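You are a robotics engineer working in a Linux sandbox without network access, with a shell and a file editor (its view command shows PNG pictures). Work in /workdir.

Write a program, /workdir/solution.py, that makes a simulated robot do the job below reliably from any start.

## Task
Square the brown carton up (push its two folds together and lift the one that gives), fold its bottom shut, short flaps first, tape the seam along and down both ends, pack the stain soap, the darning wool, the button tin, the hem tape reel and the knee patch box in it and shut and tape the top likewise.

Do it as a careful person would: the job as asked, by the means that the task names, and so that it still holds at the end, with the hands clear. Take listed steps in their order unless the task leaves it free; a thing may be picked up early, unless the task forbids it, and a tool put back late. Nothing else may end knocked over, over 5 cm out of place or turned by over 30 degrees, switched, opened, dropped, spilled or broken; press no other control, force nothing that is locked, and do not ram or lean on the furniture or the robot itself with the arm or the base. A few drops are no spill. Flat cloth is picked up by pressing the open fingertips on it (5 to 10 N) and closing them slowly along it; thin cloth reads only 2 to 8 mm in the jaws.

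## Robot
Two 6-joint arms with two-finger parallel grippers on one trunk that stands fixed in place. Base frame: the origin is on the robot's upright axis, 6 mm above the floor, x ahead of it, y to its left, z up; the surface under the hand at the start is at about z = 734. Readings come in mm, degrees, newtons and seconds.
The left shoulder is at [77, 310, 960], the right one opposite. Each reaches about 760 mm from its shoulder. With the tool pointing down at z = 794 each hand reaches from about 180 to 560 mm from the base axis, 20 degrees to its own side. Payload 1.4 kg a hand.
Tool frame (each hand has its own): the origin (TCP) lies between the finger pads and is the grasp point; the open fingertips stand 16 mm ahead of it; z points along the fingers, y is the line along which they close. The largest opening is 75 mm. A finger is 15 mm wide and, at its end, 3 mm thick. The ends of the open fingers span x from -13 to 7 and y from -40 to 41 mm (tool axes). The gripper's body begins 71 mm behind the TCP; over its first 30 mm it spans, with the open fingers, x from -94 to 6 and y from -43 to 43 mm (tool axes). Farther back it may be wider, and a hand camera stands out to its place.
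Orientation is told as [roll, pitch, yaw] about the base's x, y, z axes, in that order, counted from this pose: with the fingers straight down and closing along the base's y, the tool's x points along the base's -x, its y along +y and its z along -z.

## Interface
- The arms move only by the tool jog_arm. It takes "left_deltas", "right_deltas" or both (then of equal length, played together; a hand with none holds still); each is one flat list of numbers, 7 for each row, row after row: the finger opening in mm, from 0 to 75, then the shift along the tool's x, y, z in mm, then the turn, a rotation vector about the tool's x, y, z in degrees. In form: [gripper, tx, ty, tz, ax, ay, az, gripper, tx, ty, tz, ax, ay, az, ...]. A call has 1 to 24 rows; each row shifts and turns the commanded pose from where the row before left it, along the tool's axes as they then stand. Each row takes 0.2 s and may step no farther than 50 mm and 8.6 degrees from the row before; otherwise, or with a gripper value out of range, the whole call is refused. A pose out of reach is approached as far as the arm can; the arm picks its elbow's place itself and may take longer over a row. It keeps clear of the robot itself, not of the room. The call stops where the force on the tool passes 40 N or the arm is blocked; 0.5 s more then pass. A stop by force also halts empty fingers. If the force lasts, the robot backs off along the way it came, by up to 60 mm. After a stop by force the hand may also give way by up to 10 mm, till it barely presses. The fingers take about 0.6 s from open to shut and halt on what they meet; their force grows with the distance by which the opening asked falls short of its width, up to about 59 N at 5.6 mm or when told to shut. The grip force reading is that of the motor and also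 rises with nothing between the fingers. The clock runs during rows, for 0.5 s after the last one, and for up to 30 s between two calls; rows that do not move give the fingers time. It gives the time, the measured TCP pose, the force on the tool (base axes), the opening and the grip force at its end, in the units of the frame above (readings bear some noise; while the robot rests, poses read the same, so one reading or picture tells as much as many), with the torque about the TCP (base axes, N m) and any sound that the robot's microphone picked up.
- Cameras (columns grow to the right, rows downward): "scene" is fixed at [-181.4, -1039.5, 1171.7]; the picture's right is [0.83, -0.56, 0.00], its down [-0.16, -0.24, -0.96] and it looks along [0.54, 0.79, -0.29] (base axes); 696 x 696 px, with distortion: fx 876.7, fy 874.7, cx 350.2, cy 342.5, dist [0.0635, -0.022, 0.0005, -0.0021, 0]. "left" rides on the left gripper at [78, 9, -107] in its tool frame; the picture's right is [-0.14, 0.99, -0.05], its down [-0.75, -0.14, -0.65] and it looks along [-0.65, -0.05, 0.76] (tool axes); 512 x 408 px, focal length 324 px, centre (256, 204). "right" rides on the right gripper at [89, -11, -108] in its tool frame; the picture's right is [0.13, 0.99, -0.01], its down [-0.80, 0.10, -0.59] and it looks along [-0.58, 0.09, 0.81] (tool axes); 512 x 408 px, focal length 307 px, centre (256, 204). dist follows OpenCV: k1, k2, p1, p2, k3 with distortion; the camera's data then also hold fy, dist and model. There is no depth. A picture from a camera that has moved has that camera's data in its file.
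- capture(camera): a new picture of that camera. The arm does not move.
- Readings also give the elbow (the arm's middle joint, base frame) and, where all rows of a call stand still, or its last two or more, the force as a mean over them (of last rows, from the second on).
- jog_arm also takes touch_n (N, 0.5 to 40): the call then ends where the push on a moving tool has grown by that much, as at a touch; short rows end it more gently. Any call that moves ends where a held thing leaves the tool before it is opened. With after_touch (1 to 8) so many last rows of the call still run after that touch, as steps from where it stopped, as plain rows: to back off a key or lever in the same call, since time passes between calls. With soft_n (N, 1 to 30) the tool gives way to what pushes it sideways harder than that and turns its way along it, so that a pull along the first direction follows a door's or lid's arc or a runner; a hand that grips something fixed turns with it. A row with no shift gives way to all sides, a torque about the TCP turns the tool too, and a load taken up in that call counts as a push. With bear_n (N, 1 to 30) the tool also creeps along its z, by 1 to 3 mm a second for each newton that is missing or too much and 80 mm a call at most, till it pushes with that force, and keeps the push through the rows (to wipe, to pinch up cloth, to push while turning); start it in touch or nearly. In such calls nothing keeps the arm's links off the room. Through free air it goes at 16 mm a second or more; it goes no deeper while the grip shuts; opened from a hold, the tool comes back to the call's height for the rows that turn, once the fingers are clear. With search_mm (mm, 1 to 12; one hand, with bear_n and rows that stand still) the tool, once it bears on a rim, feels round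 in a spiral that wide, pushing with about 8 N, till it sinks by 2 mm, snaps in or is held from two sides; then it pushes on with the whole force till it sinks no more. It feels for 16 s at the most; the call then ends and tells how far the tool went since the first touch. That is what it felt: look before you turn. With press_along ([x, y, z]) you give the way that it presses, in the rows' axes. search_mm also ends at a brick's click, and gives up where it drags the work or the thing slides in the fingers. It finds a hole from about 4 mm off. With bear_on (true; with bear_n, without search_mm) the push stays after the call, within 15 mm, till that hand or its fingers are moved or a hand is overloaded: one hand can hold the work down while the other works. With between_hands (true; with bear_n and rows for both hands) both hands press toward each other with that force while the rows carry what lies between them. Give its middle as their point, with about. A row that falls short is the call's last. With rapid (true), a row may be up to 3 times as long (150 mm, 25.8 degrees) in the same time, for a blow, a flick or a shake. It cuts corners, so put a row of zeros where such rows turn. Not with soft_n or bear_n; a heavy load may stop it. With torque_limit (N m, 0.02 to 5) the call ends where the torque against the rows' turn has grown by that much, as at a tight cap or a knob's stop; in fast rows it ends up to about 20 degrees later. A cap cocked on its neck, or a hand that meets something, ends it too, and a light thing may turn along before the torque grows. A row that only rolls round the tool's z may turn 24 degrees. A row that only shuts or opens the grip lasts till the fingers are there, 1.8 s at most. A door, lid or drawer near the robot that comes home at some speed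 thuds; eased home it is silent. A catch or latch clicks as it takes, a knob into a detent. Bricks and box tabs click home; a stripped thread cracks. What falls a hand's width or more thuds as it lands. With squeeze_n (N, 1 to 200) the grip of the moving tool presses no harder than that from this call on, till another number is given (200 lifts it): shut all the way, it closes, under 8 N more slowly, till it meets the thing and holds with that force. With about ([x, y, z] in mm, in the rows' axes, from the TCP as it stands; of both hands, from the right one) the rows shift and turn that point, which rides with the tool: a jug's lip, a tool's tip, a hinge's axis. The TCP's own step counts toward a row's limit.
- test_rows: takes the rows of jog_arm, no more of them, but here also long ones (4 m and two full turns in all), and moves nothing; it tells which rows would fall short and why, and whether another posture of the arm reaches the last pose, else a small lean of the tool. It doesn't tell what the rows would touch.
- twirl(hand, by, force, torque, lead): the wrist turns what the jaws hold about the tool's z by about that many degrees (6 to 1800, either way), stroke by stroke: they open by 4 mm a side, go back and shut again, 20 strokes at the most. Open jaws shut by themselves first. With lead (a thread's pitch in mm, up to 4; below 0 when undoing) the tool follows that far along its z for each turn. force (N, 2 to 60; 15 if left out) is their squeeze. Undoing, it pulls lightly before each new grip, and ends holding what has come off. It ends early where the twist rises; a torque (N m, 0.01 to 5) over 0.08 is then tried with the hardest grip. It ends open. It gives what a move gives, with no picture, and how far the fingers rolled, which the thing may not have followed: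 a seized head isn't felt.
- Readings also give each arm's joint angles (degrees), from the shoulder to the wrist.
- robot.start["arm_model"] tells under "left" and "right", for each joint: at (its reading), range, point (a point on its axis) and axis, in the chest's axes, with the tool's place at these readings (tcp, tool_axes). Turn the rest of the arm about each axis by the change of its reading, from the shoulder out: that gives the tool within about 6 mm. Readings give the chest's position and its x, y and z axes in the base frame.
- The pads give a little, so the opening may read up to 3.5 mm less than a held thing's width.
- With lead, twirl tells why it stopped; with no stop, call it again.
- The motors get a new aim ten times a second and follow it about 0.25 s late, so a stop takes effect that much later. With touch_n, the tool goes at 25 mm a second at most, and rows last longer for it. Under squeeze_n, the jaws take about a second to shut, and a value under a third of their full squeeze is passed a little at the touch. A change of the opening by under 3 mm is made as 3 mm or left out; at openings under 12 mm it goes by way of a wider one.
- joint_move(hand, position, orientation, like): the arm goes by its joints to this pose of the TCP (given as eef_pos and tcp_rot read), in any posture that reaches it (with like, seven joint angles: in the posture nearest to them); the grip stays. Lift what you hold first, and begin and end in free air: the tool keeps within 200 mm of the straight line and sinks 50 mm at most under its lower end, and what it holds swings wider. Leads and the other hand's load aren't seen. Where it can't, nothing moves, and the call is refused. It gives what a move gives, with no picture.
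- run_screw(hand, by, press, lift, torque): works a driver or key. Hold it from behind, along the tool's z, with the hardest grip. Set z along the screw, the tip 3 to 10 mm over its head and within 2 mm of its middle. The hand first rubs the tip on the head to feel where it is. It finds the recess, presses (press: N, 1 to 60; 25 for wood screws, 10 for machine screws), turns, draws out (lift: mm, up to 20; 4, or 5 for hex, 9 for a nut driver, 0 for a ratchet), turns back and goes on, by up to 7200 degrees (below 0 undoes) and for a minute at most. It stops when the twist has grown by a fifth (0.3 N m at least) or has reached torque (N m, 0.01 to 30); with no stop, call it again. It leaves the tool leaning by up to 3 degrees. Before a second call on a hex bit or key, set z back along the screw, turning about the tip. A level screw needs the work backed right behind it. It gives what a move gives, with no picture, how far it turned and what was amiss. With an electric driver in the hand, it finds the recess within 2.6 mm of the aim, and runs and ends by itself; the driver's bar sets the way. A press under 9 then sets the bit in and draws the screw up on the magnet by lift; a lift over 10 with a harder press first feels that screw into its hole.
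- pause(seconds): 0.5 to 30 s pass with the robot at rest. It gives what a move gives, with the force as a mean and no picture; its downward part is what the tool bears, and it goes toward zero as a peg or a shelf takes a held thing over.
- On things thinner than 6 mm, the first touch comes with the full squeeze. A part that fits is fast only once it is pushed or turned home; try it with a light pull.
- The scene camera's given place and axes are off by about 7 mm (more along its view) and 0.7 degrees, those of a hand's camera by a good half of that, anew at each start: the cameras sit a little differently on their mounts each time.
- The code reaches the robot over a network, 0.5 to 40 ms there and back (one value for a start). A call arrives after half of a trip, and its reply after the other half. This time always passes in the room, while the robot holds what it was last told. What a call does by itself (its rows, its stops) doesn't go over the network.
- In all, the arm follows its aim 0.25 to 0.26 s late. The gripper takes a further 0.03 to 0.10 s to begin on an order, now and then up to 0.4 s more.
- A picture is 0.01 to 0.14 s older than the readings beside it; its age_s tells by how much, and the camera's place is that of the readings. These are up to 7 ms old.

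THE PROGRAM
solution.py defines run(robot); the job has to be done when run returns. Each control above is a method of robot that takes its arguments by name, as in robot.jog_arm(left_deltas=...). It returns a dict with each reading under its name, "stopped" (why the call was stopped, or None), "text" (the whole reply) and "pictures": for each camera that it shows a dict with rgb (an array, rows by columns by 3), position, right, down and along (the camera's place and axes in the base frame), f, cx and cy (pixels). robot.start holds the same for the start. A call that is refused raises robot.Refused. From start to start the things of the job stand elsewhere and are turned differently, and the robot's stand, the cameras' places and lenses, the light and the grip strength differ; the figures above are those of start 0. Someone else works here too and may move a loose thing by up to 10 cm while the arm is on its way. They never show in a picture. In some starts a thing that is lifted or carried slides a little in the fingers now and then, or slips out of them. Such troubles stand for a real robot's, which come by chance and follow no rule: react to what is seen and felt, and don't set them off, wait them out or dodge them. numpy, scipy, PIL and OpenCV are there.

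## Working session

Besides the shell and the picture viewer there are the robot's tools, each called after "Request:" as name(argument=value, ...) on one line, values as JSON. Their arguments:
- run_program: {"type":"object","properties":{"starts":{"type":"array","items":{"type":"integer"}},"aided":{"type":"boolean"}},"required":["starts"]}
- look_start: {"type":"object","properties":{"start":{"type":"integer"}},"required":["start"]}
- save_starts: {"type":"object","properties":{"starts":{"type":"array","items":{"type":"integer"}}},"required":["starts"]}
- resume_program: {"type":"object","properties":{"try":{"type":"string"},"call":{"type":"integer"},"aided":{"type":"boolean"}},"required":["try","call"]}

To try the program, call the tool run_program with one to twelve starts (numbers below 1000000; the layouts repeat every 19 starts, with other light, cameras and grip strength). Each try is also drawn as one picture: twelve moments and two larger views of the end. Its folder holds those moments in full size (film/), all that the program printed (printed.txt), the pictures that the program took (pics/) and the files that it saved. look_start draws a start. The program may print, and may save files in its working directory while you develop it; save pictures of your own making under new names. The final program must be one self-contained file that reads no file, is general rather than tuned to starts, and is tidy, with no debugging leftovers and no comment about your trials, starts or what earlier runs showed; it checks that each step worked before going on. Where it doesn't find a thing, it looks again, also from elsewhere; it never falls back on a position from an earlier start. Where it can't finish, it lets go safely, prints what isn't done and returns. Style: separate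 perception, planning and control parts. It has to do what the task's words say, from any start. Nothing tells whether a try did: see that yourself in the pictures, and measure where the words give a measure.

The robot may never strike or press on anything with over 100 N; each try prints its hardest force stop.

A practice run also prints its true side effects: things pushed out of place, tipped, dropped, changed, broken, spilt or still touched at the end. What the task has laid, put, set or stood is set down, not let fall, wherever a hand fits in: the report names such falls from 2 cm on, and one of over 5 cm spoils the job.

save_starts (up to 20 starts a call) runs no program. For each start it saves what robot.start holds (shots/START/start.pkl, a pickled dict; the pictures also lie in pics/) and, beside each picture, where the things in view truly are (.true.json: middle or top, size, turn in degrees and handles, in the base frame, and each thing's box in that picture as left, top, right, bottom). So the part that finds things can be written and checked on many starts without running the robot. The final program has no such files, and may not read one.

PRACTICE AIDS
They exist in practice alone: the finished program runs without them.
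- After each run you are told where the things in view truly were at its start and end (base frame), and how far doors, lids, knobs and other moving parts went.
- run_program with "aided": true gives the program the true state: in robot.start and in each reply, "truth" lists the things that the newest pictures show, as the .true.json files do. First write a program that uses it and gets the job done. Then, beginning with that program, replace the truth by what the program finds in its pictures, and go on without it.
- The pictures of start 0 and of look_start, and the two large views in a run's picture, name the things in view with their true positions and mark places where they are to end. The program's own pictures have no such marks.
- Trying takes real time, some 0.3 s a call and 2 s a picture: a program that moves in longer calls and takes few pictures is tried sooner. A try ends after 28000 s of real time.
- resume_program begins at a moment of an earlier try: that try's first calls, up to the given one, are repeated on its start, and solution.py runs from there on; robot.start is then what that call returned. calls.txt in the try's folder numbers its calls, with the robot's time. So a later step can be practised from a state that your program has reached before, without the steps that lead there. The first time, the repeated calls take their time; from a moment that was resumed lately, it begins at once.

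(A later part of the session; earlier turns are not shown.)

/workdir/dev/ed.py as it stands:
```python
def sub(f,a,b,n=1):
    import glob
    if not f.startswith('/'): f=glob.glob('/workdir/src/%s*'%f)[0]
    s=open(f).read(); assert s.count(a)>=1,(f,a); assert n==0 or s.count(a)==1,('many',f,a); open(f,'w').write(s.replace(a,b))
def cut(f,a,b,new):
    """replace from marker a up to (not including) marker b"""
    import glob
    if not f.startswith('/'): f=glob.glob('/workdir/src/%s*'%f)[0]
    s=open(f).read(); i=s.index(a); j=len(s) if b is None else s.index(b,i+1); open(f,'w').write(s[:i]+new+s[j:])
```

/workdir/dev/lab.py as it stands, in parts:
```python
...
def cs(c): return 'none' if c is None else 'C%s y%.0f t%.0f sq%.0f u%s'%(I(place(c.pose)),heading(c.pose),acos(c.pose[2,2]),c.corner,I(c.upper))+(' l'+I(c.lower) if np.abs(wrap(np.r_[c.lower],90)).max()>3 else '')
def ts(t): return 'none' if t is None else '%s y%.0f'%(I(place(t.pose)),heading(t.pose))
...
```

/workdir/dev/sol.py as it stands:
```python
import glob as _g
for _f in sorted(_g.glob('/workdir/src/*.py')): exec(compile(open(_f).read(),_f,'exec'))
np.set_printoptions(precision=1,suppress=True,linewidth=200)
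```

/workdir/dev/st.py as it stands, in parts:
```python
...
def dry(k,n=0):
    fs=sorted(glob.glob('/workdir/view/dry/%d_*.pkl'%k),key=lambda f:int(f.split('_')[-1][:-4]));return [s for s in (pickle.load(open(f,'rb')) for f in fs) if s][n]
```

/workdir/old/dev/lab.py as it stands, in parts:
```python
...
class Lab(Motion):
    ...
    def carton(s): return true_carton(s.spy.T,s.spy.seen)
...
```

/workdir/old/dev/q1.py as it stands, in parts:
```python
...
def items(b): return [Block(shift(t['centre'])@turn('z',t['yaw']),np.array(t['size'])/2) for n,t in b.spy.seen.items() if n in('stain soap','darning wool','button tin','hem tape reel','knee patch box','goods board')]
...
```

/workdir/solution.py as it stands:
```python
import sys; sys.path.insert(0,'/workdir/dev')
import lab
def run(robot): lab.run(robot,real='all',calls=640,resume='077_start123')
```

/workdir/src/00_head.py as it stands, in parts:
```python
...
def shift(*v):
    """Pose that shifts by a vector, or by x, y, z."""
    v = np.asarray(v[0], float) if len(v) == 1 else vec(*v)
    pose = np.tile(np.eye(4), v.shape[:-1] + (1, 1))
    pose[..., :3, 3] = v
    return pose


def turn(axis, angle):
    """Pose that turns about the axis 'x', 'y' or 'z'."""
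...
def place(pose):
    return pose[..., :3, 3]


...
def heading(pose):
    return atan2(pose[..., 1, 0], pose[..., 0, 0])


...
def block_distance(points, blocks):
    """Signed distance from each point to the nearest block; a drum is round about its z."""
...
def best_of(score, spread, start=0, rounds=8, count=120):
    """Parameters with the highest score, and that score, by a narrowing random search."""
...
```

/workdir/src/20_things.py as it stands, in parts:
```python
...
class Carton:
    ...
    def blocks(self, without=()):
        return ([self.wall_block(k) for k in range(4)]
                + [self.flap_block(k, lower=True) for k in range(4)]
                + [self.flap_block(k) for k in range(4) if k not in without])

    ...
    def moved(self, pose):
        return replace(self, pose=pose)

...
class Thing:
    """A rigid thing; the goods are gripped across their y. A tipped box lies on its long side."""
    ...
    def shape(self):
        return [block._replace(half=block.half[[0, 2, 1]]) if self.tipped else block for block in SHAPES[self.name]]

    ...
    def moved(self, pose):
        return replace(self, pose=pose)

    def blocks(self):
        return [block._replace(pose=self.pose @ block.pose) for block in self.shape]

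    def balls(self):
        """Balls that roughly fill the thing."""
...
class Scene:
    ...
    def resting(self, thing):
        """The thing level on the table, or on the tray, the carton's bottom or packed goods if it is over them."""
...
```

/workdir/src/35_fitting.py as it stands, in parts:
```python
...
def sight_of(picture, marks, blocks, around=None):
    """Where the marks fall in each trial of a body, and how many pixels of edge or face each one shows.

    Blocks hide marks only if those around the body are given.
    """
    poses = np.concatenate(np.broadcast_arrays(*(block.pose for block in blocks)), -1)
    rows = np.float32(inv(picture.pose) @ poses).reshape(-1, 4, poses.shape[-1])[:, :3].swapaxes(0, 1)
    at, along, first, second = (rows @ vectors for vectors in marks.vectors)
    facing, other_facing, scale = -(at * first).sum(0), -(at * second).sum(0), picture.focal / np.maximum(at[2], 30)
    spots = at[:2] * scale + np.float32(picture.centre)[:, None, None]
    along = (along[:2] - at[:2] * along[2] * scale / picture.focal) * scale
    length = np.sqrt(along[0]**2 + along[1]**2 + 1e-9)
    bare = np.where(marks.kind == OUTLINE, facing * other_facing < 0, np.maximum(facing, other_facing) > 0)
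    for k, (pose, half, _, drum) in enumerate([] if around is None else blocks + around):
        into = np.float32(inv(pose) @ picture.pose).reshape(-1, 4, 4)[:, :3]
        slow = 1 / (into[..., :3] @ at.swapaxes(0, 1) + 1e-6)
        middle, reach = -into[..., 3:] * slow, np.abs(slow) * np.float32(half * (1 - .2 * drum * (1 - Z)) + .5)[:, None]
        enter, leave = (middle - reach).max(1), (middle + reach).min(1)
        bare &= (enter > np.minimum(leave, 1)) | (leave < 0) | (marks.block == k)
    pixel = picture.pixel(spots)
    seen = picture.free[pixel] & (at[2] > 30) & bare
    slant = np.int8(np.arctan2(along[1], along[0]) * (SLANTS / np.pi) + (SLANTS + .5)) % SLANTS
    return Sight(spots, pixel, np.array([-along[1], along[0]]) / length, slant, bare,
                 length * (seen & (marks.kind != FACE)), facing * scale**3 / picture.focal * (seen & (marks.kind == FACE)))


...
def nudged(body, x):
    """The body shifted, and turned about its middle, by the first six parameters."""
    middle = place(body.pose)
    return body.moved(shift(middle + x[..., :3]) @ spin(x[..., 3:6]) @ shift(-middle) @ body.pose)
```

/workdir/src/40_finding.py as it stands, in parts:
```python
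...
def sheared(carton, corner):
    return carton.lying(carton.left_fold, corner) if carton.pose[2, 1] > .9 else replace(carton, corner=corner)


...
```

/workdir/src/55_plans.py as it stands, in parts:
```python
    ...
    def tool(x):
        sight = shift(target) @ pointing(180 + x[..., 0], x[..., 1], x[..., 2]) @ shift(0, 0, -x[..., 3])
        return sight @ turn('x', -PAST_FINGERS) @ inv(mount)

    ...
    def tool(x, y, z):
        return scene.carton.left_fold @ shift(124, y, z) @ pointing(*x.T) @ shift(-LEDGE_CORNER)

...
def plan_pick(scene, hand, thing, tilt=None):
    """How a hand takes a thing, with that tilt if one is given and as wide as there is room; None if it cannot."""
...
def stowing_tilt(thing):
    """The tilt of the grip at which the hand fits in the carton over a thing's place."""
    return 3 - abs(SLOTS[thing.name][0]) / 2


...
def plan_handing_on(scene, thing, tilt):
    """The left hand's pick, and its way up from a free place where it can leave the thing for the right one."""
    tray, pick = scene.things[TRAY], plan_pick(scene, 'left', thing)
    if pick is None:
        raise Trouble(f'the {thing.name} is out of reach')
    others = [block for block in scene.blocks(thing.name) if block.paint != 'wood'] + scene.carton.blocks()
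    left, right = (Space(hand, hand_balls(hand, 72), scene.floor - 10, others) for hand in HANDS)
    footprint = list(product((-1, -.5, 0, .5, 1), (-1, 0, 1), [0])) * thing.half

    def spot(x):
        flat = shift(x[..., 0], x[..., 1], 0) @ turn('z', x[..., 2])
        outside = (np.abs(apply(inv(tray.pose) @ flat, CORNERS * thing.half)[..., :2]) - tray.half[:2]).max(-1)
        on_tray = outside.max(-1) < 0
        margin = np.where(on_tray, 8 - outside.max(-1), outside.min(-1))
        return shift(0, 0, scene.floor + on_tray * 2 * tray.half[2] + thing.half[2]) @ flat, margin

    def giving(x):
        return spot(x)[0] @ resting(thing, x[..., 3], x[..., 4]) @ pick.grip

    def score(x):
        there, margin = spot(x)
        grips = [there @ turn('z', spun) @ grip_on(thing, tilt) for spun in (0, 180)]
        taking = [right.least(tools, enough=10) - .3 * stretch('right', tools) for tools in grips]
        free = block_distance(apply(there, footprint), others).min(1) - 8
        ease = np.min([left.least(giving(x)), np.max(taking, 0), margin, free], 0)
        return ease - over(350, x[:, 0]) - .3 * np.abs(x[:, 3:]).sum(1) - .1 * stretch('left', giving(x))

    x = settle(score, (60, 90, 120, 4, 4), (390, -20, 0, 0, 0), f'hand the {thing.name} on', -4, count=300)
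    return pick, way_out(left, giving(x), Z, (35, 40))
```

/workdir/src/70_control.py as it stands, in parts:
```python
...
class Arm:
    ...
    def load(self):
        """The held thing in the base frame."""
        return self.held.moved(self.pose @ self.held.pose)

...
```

```bash
cd /workdir; dev/g 078 123 555 590 'MARK|==|true|lay_down:3|#' 170 | grep -v " L\["; sed -n '/planning: taping/,/^def plan_skew/p' src/55_plans.py; dev/g 077 118 300 360 'roll_al|draw|heard' 150 | head -40
```

```text
558 == find_carton C[438 -202 786] y95 u[3 -2 0 1] 
      true C[439 -201 791] y95 u[0 -1 0 -1]
560 == find_thing [520 138 753] y-13 
      true [525 137 759] y-13
562 == find_thing [400 160 751] y-40 
      true [403 161 756] y-41
MARK 562 button tin
564 == find_thing [410 -192 798] y97 
      true [413 -191 798] y97
MARK 564 hem tape reel
568 == find_thing [520 138 753] y-13 
      true [525 137 759] y-13
570 == stillre [521 138 752] y-12 
      true [525 137 759] y-13
MARK 585 hem tape reel
587 == find_thing [412 76 754] y-106 
      true [415 78 759] y-107
# ============================================================== planning: taping

GUN_GRIP = shift(-50, HANDLE[1], -5) @ turn('y', 150)
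OFF_END = LENGTH / 2 + BOARD + ROLLER_RADIUS

# The roller's course in the lid's frame: along, up, the gun's lean, the force on the carton and
# the direction in which tape is drawn, if it is. It goes round the corners in the air.
Roll = namedtuple('Roll', 'along up lean press draw', defaults=(None,))
READY = Roll(-142, -5, 24, 0)
UP_FAR_END = [Roll(-138, -61, 20, 0), Roll(-OFF_END, -61, 19, 1), Roll(-OFF_END, -61, 19, 5.5),
              *(Roll(-OFF_END, up, 19, 5.5, 90) for up in (-52, -42, -31, -20)), Roll(-OFF_END, -10, 21, 5, 90)]
ONTO_LID = [Roll(-OFF_END, 5, 23, 0, 90), Roll(-120, 22, 26, 0, 80), Roll(-108, 24, 28, 0, 45),
            Roll(-103, 12, 30, 2, 0), Roll(-100, 12, 30, 8, 0), Roll(-85, 12, 32, 9, 0), Roll(-70, 12, 34, 9, 0),
            Roll(-70, 12, 34, 9)]
ALONG_SEAM = [Roll(along, 12, 40 + along / 12, 9, 0) for along in (-55, -30, 0, 30, 60, 85, 100)]
DOWN_NEAR_END = [Roll(106, 12, 50, 6, 0), Roll(120, 12, 50, 0, 0), Roll(134, 4, 50, 0, -30), Roll(135, -8, 50, 0, -60),
                 Roll(OFF_END, -12, 50, 2, -90), Roll(OFF_END, -15, 50, 5.5, -90), Roll(OFF_END, -28, 50, 5.5, -90),
                 Roll(OFF_END, -40, 49, 5.5, -90)]
CUTTING = [Roll(OFF_END, up, lean, 5.5, -90) for up, lean in ((-50, 48), (-54, 41), (-56, 34), (-58, 26), (-59, 18))]
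AWAY = [Roll(145, 10, 42, 0), Roll(100, 60, 42, 0)]


def gun_at(lid, roll, skew=(0, 0)):
    """The gun at a point of its course; skew is its turn off the seam's line at the far and at the near end."""
    turned = np.dot(skew, .5 + vec(-.5, .5) * roll.along / OFF_END)
    roller = lid @ shift(roll.along, 0, roll.up) @ turn('z', turned)
    return roller @ turn('y', roll.lean) @ frame(0 * Z, Y, -Z) @ shift(-ROLLER)


def taping_ease(scene, lids, skews=(0, 0), grip=GUN_GRIP):
    """For each lid or skew, the least ease of the left arm on the lid and of the right arm on its way over it."""
    space = Space('right', np.r_[hand_balls('right', 20), Thing(GUN, inv(grip)).balls()], scene.floor, [scene.backdrop])
    extremes = READY, *UP_FAR_END[::6], ONTO_LID[1], ALONG_SEAM[-1], *DOWN_NEAR_END[3::3], *CUTTING[::4]
    right = space.least(*(gun_at(lids, roll, skews) @ grip for roll in extremes))
    return np.minimum(right, joint_room(inverse('left', shift(18 * Z) @ beside_seam(lids))) - 3)


def plan_skew(scene, grip=GUN_GRIP):
308 roll_alo:73 R[582 -144 861] m[3 -3 0] F[1 0 4] g22 held[0 3 3]
309 roll_alo:73 R[584 -145 861] m[-12 -3 1] F[-2 -1 4] g22 held[-1 3 4]
310 roll_alo:73 R[583 -144 863] m[-11 -4 -1] F[-6 -1 5] g22 held[-1 3 2]
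311 roll_alo:73 C[442 -147 875] y-178 u[91 90 91 90] R[570 -144 874] m[2 -4 -3] F[-5 -1 6] g22 held[-1 3 3]
312 roll_alo:73 R[569 -144 885] m[4 -4 -4] F[-5 -1 6] g22 held[-1 3 3]
  # 313 ['heard: rip']
313 roll_alo:73 R[568 -144 903] m[5 -4 -11] F[-4 -1 5] g22 held[-1 3 4]
314 roll_alo:73 R[568 -143 902] m[4 -4 1] F[-4 -1 5] g22 held[-1 2 4]
  # 315 ['heard: rip']
315 roll_alo:73 R[568 -143 919] m[4 -4 -7] F[-4 -1 6] g22 held[-1 2 2]
316 roll_alo:73 R[570 -145 932] m[2 -2 -4] F[1 -1 5] g22 held[-1 4 3]
317 roll_alo:73 R[564 -146 947] m[3 -1 -2] F[1 0 4] g22 held[-2 6 3]
318 roll_alo:73 R[538 -145 940] m[17 -2 7] F[0 0 5] g22 held[-2 5 3]
  # 319 ['heard: rip']
319 roll_alo:73 R[535 -144 935] m[15 -4 0] F[1 0 0] g22 held[-1 5 4]
320 roll_alo:73 R[536 -144 936] m[12 -3 -1] F[1 0 -7] g22 held[-2 5 3]
321 roll_alo:73 R[533 -145 934] m[-1 -4 1] F[-1 0 -7] g22 held[-2 5 4]
  # 322 ['heard: rip']
322 roll_alo:73 R[517 -144 936] m[0 -5 0] F[-2 -1 -6] g22 held[0 4 3]
323 roll_alo:73 R[516 -144 935] m[1 -4 1] F[0 -2 -5] g22 held[0 4 4]
324 draw:107 L[451 -152 933] m[-4 1 -9] F[0 0 -5] g20
325 draw:108 L[434 -138 941] m[-2 2 -2] F[0 0 -1] g20
  # 326 ['heard: rip']
326 draw:109 C[442 -148 875] y-178 u[91 90 91 90] L[487 -89 942] m[-2 -2 0] F[-1 1 1] g0
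327 draw:110 L[489 -93 932] m[-4 2 -9] F[0 -1 -1] g0
328 draw:111 L[489 -96 934] m[-4 5 -10] F[0 0 -20] g0
  # 329 ['heard: rip']
329 roll_alo:73 R[501 -149 936] m[1 0 0] F[-2 -1 -5] g22 held[-1 3 2]
  # 330 ['heard: rip']
330 roll_alo:73 R[476 -152 936] m[1 3 0] F[-2 0 -6] g22 held[0 4 2]
  # 331 ['heard: rip']
331 roll_alo:73 R[448 -153 936] m[-1 3 1] F[-2 0 -6] g22 held[-1 5 2]
  # 332 ['heard: rip']
332 roll_alo:73 R[418 -151 935] m[-1 0 1] F[-3 -1 -5] g22 held[0 5 3]
  # 333 ['heard: rip']
333 roll_alo:73 R[384 -151 937] m[3 0 0] F[-2 1 -7] g22 held[0 5 1]
  # 334 ['heard: rip']
334 roll_alo:73 R[358 -149 937] m[5 -3 0] F[-2 1 -7] g22 held[1 4 1]
  # 335 ['heard: rip']
335 roll_alo:73 R[343 -151 934] m[4 -1 3] F[-4 -1 -5] g22 held[-1 4 3]
```

```bash
cd /workdir; cat > /tmp/e.py <<'E'
from ed import *
sub('55','''UP_FAR_END = [Roll(-138, -61, 20, 0), Roll(-OFF_END, -61, 19, 1), Roll(-OFF_END, -61, 19, 5.5),
              *(Roll(-OFF_END, up, 19, 5.5, 90) for up in (-52, -42, -31, -20)), Roll(-OFF_END, -10, 21, 5, 90)]''',
'''UP_FAR_END = [Roll(-138, -63, 20, 0), Roll(-OFF_END, -63, 19, 1), *(Roll(-OFF_END, up, 19, 5.5) for up in (-61, -57)),
              *(Roll(-OFF_END, up, 19, 5.5, 90) for up in (-51, -42, -31, -20)), Roll(-OFF_END, -10, 21, 5, 90)]''')
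sub('55','UP_FAR_END[::6]','UP_FAR_END[::7]')
E
dev/py /tmp/e.py; dev/dryall 19 2>&1 | cut -c1-150; dev/build /tmp/sol.py; awk 'length>120' /tmp/sol.py | wc -l; python3 -m pyflakes /tmp/sol.py
```

```text
plain OK: 18
36 END 627 sim 1190  26s ['NP hand the stain soap on.', 'fold the top shut, tape the top (the stain soap is not in the carton).']
6
python3.13: No module named pyflakes
```

```bash
cd /workdir; cat dev/st.py; grep -n "MARK" view/dry/36.txt | grep -m2 stain; cat > /tmp/g.py <<'E'
from st import *
import re
n=[l.split()[1] for l in open('/workdir/view/dry/36.txt') if l.startswith('MARK') and 'stain' in l][0]
s=dry(36,int(n));print(cs(s.carton),{k:ts(t) for k,t in s.things.items()})
import lab,sol
th=s.things['stain soap']
for cnt in (300,600,1500):
    def settle(score,spread,start,what,at_least=-6,**k):
        x,b=best_of(score,spread,np.array(start,float),count=cnt);print(cnt,x,b);return x
    sol.settle=settle
    plan_handing_on(s,th,stowing_tilt(th))
E
dev/py /tmp/g.py
```

```text
from sol import *
import sol,lab,pickle,glob
from lab import I,cs
np.set_printoptions(precision=1,suppress=True,linewidth=170)
def state(p):
    st=pickle.load(open(sorted(glob.glob('/workdir/runs/'+p+'*'))[0],'rb'))
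    if 'cal' in st: SHOULDER.update(st['cal'][0]);ZERO.update(st['cal'][1])
    return st['bench']
def dry(k,n=0):
    fs=sorted(glob.glob('/workdir/view/dry/%d_*.pkl'%k),key=lambda f:int(f.split('_')[-1][:-4]));return [s for s in (pickle.load(open(f,'rb')) for f in fs) if s][n]
333:MARK 415 stain soap sim 827 real 15
349:MARK 430 stain soap sim 853 real 16Traceback (most recent call last):
  File "/tmp/g.py", line 4, in <module>
    s=dry(36,int(n));print(cs(s.carton),{k:ts(t) for k,t in s.things.items()})
  File "/workdir/dev/st.py", line 10, in dry
    fs=sorted(glob.glob('/workdir/view/dry/%d_*.pkl'%k),key=lambda f:int(f.split('_')[-1][:-4]));return [s for s in (pickle.load(open(f,'rb')) for f in fs) if s][n]
                                                                                                        ~~~~~~~~~~~~~~~~~~~~~~~~~~~~~~~~~~~~~~~~~~~~~~~~~~~~~~~~~^^^
IndexError: list index out of range
```

```bash
cd /workdir; sed -n '333,352p' view/dry/36.txt | cut -c1-120; sed -i "s/^s=dry(36,int(n))/from lab import ts;s=pickle.load(open('\/workdir\/view\/dry\/36_%s.pkl'%n,'rb'))/" /tmp/g.py; dev/py /tmp/g.py
```

```text
MARK 415 stain soap sim 827 real 15
416 go:48 L[478 31 903] q[-43 48 -34 65 21 45]
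417 == find_thing [552 25 765] y-154
!! Setback: no posture was found to hand the stain soap on.
418 go:48 L[315 22 1036] q[-34 9 -6 65 -27 -1]
420 == find_carton C[425 -206 797] y95 t0 sq90 u[0 0 0 0]
421 go:48 L[478 31 903] q[-43 48 -34 65 21 45]
422 == find_thing [552 25 765] y-154
423 go:48 L[393 6 906] q[-51 39 -21 65 18 29]
424 == find_thing [460 -3 771] y144
425 go:48 L[323 24 910] q[-45 28 -7 65 -2 -1]
426 == find_thing [363 1 765] y-107
427 go:48 L[409 117 909] q[-28 30 -11 65 1 0]
428 == find_thing [461 111 765] y20
429 go:48 L[336 98 910] q[-36 22 2 65 0 0]
430 == find_thing [378 88 762] y-180
MARK 430 stain soap sim 853 real 16
431 go:48 L[478 31 903] q[-43 48 -34 65 21 45]
432 == find_thing [552 25 765] y-154
!! Setback: no posture was found to hand the stain soap on.
C[425 -206 797] y95 t0 sq90 u[0 0 0 0] {'tape gun': '[397 -622 774] y-25', 'tray': '[457 54 748] y-6', 'stain soap': '[552 25 765] y-154', 'darning wool': '[460 -3 771] y144', 'button tin': '[363 1 765] y-107', 'hem tape reel': '[461 111 765] y20', 'knee patch box': '[378 88 762] y-180'}
300 [ 406.7 -201.3  -74.3   -0.5   -1.2] -4.81629855026674
600 [499.9  53.9  54.5  -3.   -0.5] -2.604403690132331
1500 [544.9 -26.5  -8.4  -0.3  -2.5] -0.42524587901947875
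```

```bash
cd /workdir; cat > dev/packsim.py <<'E'
"""random arrangements of goods: can each be picked or handed on?"""
from st import *
from lab import ts
import sys,time
best=[];ob=sol.best_of
def bo(*a,**k):
    r=ob(*a,**k)
    if len(r[0])==5: best.append(r[1])
    return r
sol.best_of=bo
for k in map(int,sys.argv[1:]):
  n=[l.split()[1] for l in open('/workdir/view/dry/%d.txt'%k) if l.startswith('MARK') and 'stain' in l][0];o=[]
  for rep in range(3):
    s=pickle.load(open('/workdir/view/dry/%d_%s.pkl'%(k,n),'rb'));rng=np.random.default_rng(k*10+rep);P=[place(s.things[g].pose) for g in GOODS];yaw=heading(s.things[TRAY].pose)
    for _ in range(500):
        for g,p in zip(GOODS,rng.permutation(P)): s.things[g]=s.resting(Thing(g,shift(p)@turn('z',yaw+90*rng.integers(4)+rng.uniform(-40,40))))
        if all(block_distance(s.things[g].balls()[:,:3],[b for h in GOODS if h!=g for b in s.things[h].blocks()]).min()>26 for g in GOODS): break
    w=''
    for g in GOODS:
        th=s.things[g];tilt=stowing_tilt(th);pick=plan_pick(s,'right',th,tilt)
        if pick and not pick.strained: w+='. '
        else:
            try:
                pk,way=plan_handing_on(s,th,tilt);s.things[g]=th=s.resting(th.moved(way[0]@inv(pk.grip)));p2=plan_pick(s,'right',th,tilt)
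                w+='%.0f%s '%(best[-1],'!NONE' if not p2 else 's' if p2.strained else '')
            except Trouble as t: w+=('f' if pick else 'FAIL')+('(reach) ' if 'reach' in str(t) else '(%.0f) '%best[-1])
        s.things[g]=th.moved(s.carton.pose)
    o.append(w)
  print(k,'| '.join(o),flush=True)
E
cat > /tmp/e.py <<'E'
from ed import *
sub('55',"x = settle(score, (60, 90, 120, 4, 4), (390, -20, 0, 0, 0), f'hand the {thing.name} on', -4, count=300)","x = settle(score, (70, 70, 120, 3, 3), (420, 10, 0, 0, 0), f'hand the {thing.name} on', -4, count=1000)")
E
dev/py /tmp/e.py; time (dev/py dev/packsim.py 19 20 21 22 23 24 25 26 27 28 & dev/py dev/packsim.py 29 30 31 32 33 34 35 36 37; wait)
```

```text
19 6 5 . 10 10 | 6 . 10 10 10 | . 10 10 10 . 
29 10 10 10 10 10 | 10 10 10 . 10 | 10 10 . 10 10 
20 5s . 10 . 10 | 10 10 10 . 10 | 10 . . 10 10 
30 0s . 10 . 10 | -2 -0 5 . 10 | 6s 10 10 10 10 
21 . 10 10 10 10 | 10 9 . . 10 | . 10 . . 10 
31 10 10 . 10 10 | 10 10 10 10 10 | 10 10 10 10 10 
22 8 . . 10 10 | 9 6 . 10 . | 10 FAIL(-10) . . . 
32 10 10 . 10 10 | 10 10 10 . 10 | 10 10 . 10 10 
23 10 10 10 10 10 | 10 10 10 10 10 | 10 10 10 10 10 
33 7 . . . 10 | . 3s . 10 . | 7 1 . . . 
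24 . 10 10 10 10 | . 10 10 10 10 | 10 10 10 10 . 
34 10 10 10 10 10 | 10 10 10 10 10 | 10 10 10 . 10 
25 10 10 . 10 10 | 10 10 10 . 10 | 10 10 10 . 10 
35 10 . 10 10 10 | . 9 10 10 10 | 9 9 10 10 10 
26 9 7 10 10 10 | 9 9 10 10 10 | 10 9 . 10 10 
36 10 . 10 . 10 | . 10 . 10 10 | . . . 10 10 
37 10 10 8 . . | . 8 10 . . | 10 9 . . . 
27 10 10 10 10 10 | 10 10 10 10 10 | 10 . 10 10 10 
28 10 10 10 10 10 | 10 10 . 10 10 | . 10 10 10 10 
real	1m8.583s
user	2m4.172s
sys	0m1.281s
```

```bash
cd /workdir; sed -e "s/^            except Trouble as t: w+=.*/            except Trouble as t:\n                print(cs(s.carton),{k:ts(t) for k,t in s.things.items()});pk=plan_pick(s,'left',th);print(pk.opening,rotvec_of(pk.grip),inverse('left',pk.way[0]));lab.verbose();plan_handing_on(s,th,tilt);sys.exit()/" dev/packsim.py > /tmp/h.py; dev/py /tmp/h.py 22
```

```text
22 8 . . 10 10 | 9 5 . 10 . | 9 -2s . . . 
```

```bash
cd /workdir; awk 'length>120 {print FILENAME": "$0}' src/*.py; cat src/00_head.py | head -40; cat > dev/unused.py <<'E'
import ast,sys,re,collections
s=open(sys.argv[1]).read();t=ast.parse(s);c=collections.Counter(re.findall(r'\w+',s));names=set()
for n in ast.walk(t):
    if isinstance(n,(ast.FunctionDef,ast.ClassDef)): names.add(n.name)
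    elif isinstance(n,ast.Name) and isinstance(n.ctx,ast.Store): names.add(n.id)
    elif isinstance(n,ast.Attribute) and isinstance(n.ctx,ast.Store): names.add(n.attr)
    elif isinstance(n,ast.alias): names.add(n.asname or n.name)
    elif isinstance(n,ast.arg): names.add(n.arg)
print([n for n in names if c[n]<2])
for f in ast.walk(t):
    if isinstance(f,ast.FunctionDef):
        st={n.id for n in ast.walk(f) if isinstance(n,ast.Name) and isinstance(n.ctx,ast.Store)}|{a.arg for a in f.args.args};ld={n.id for n in ast.walk(f) if isinstance(n,ast.Name) and isinstance(n.ctx,ast.Load)}
        if st-ld-{'_','self'}: print(f.name,st-ld-{'_','self'})
E
python3 dev/unused.py /tmp/sol.py
```

```text
src/35_fitting.py:                  length * (seen & (marks.kind != FACE)), facing * scale**3 / picture.focal * (seen & (marks.kind == FACE)))
src/40_finding.py:             return replace(nudged(sheared(carton, carton.corner + x[..., 6]), x), upper=tuple((carton.upper + x[..., 7:]).T))
src/55_plans.py:     """Tool pose whose camera sees the target past the fingers from about that direction; the present one if it will do."""
src/70_control.py:             tracks[hand] = [np.concatenate([[old], np.broadcast_to(old if new is None else new, (stretches, *np.shape(old)))])
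src/80_carton.py:     bench.play({'left': Move(push=3 * across - 13 * Z), 'right': Move(ramp(ajar, -6, right_low + 3), push=-5.5 * across)},
src/80_carton.py:     bench.approach(carton.folded(LONG, SPRUNG_BACK), **{hand: (tool(first[hand], 25), 0) for hand, tool in tools.items()})
"""Square, close, tape, pack and seal a carton with a two-armed robot.

Units are mm, degrees and newtons. Poses are 4 x 4 matrices in the base frame;
most functions also take stacks of them.
"""
from collections import namedtuple
from contextlib import suppress
from dataclasses import dataclass, replace
from functools import cache, cached_property, partial
from itertools import compress, product

import cv2
import numpy as np
from scipy.spatial.transform import Rotation

# ============================================================== geometry

X, Y, Z = np.eye(3)
inv = np.linalg.inv


def vec(*parts):
    return np.stack(np.broadcast_arrays(*parts), -1).astype(float)


def norm(v):
    return np.linalg.norm(v, axis=-1)


def unit(v):
    return v / norm(v)[..., None]


def cos(angle):
    return np.cos(np.radians(angle))


def sin(angle):
    return np.sin(np.radians(angle))

['run']
```

```bash
cd /workdir; grep -n -A1 "Move(push=3 \* across - 13" src/80_carton.py; cat > /tmp/e.py <<'E'
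from ed import *
sub('35','''    return Sight(spots, pixel, np.array([-along[1], along[0]]) / length, slant, bare,
                 length * (seen & (marks.kind != FACE)), facing * scale**3 / picture.focal * (seen & (marks.kind == FACE)))''',
'''    area = facing * scale**3 / picture.focal
    return Sight(spots, pixel, np.array([-along[1], along[0]]) / length, slant, bare,
                 length * (seen & (marks.kind != FACE)), area * (seen & (marks.kind == FACE)))''')
sub('40','''            return replace(nudged(sheared(carton, carton.corner + x[..., 6]), x), upper=tuple((carton.upper + x[..., 7:]).T))''',
'''            walls = nudged(sheared(carton, carton.corner + x[..., 6]), x)
            return replace(walls, upper=tuple((carton.upper + x[..., 7:]).T))''')
sub('55','Tool pose whose camera sees the target past the fingers from about that direction; the present one if it will do.','Tool pose that shows the target past the fingers from about that direction; the present one if it will do.')
sub('70','''            tracks[hand] = [np.concatenate([[old], np.broadcast_to(old if new is None else new, (stretches, *np.shape(old)))])
                            for old, new in zip(now, move)]''','''            goals = [old if new is None else new for old, new in zip(now, move)]
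            tracks[hand] = [np.concatenate([[old], np.broadcast_to(new, (stretches, *np.shape(old)))])
                            for old, new in zip(now, goals)]''')
sub('80','''{'left': Move(push=3 * across - 13 * Z), 'right': Move(''','''{'left': Move(push=3 * across - 13 * Z),
                'right': Move(''')
sub('80','''SPRUNG_BACK), **{hand: (tool(first''','''SPRUNG_BACK),
                   **{hand: (tool(first''')
E
dev/py /tmp/e.py; dev/build; awk 'length>120' solution.py; python3 -c "import solution"; wc solution.py; grep -n -A2 "Move(push=3 \* across - 13" src/80_carton.py; dev/py dev/lab.py 3
```

```text
37:    bench.play({'left': Move(push=3 * across - 13 * Z), 'right': Move(ramp(ajar, -6, right_low + 3), push=-5.5 * across)},
38-               rows=4)
  2566  15112 120287 solution.py
37:    bench.play({'left': Move(push=3 * across - 13 * Z),
38-                'right': Move(ramp(ajar, -6, right_low + 3), push=-5.5 * across)},
39-               rows=4)
3 END 855 sim 1721 real 29 cpu 29 29s ['The carton is packed and sealed.']
```

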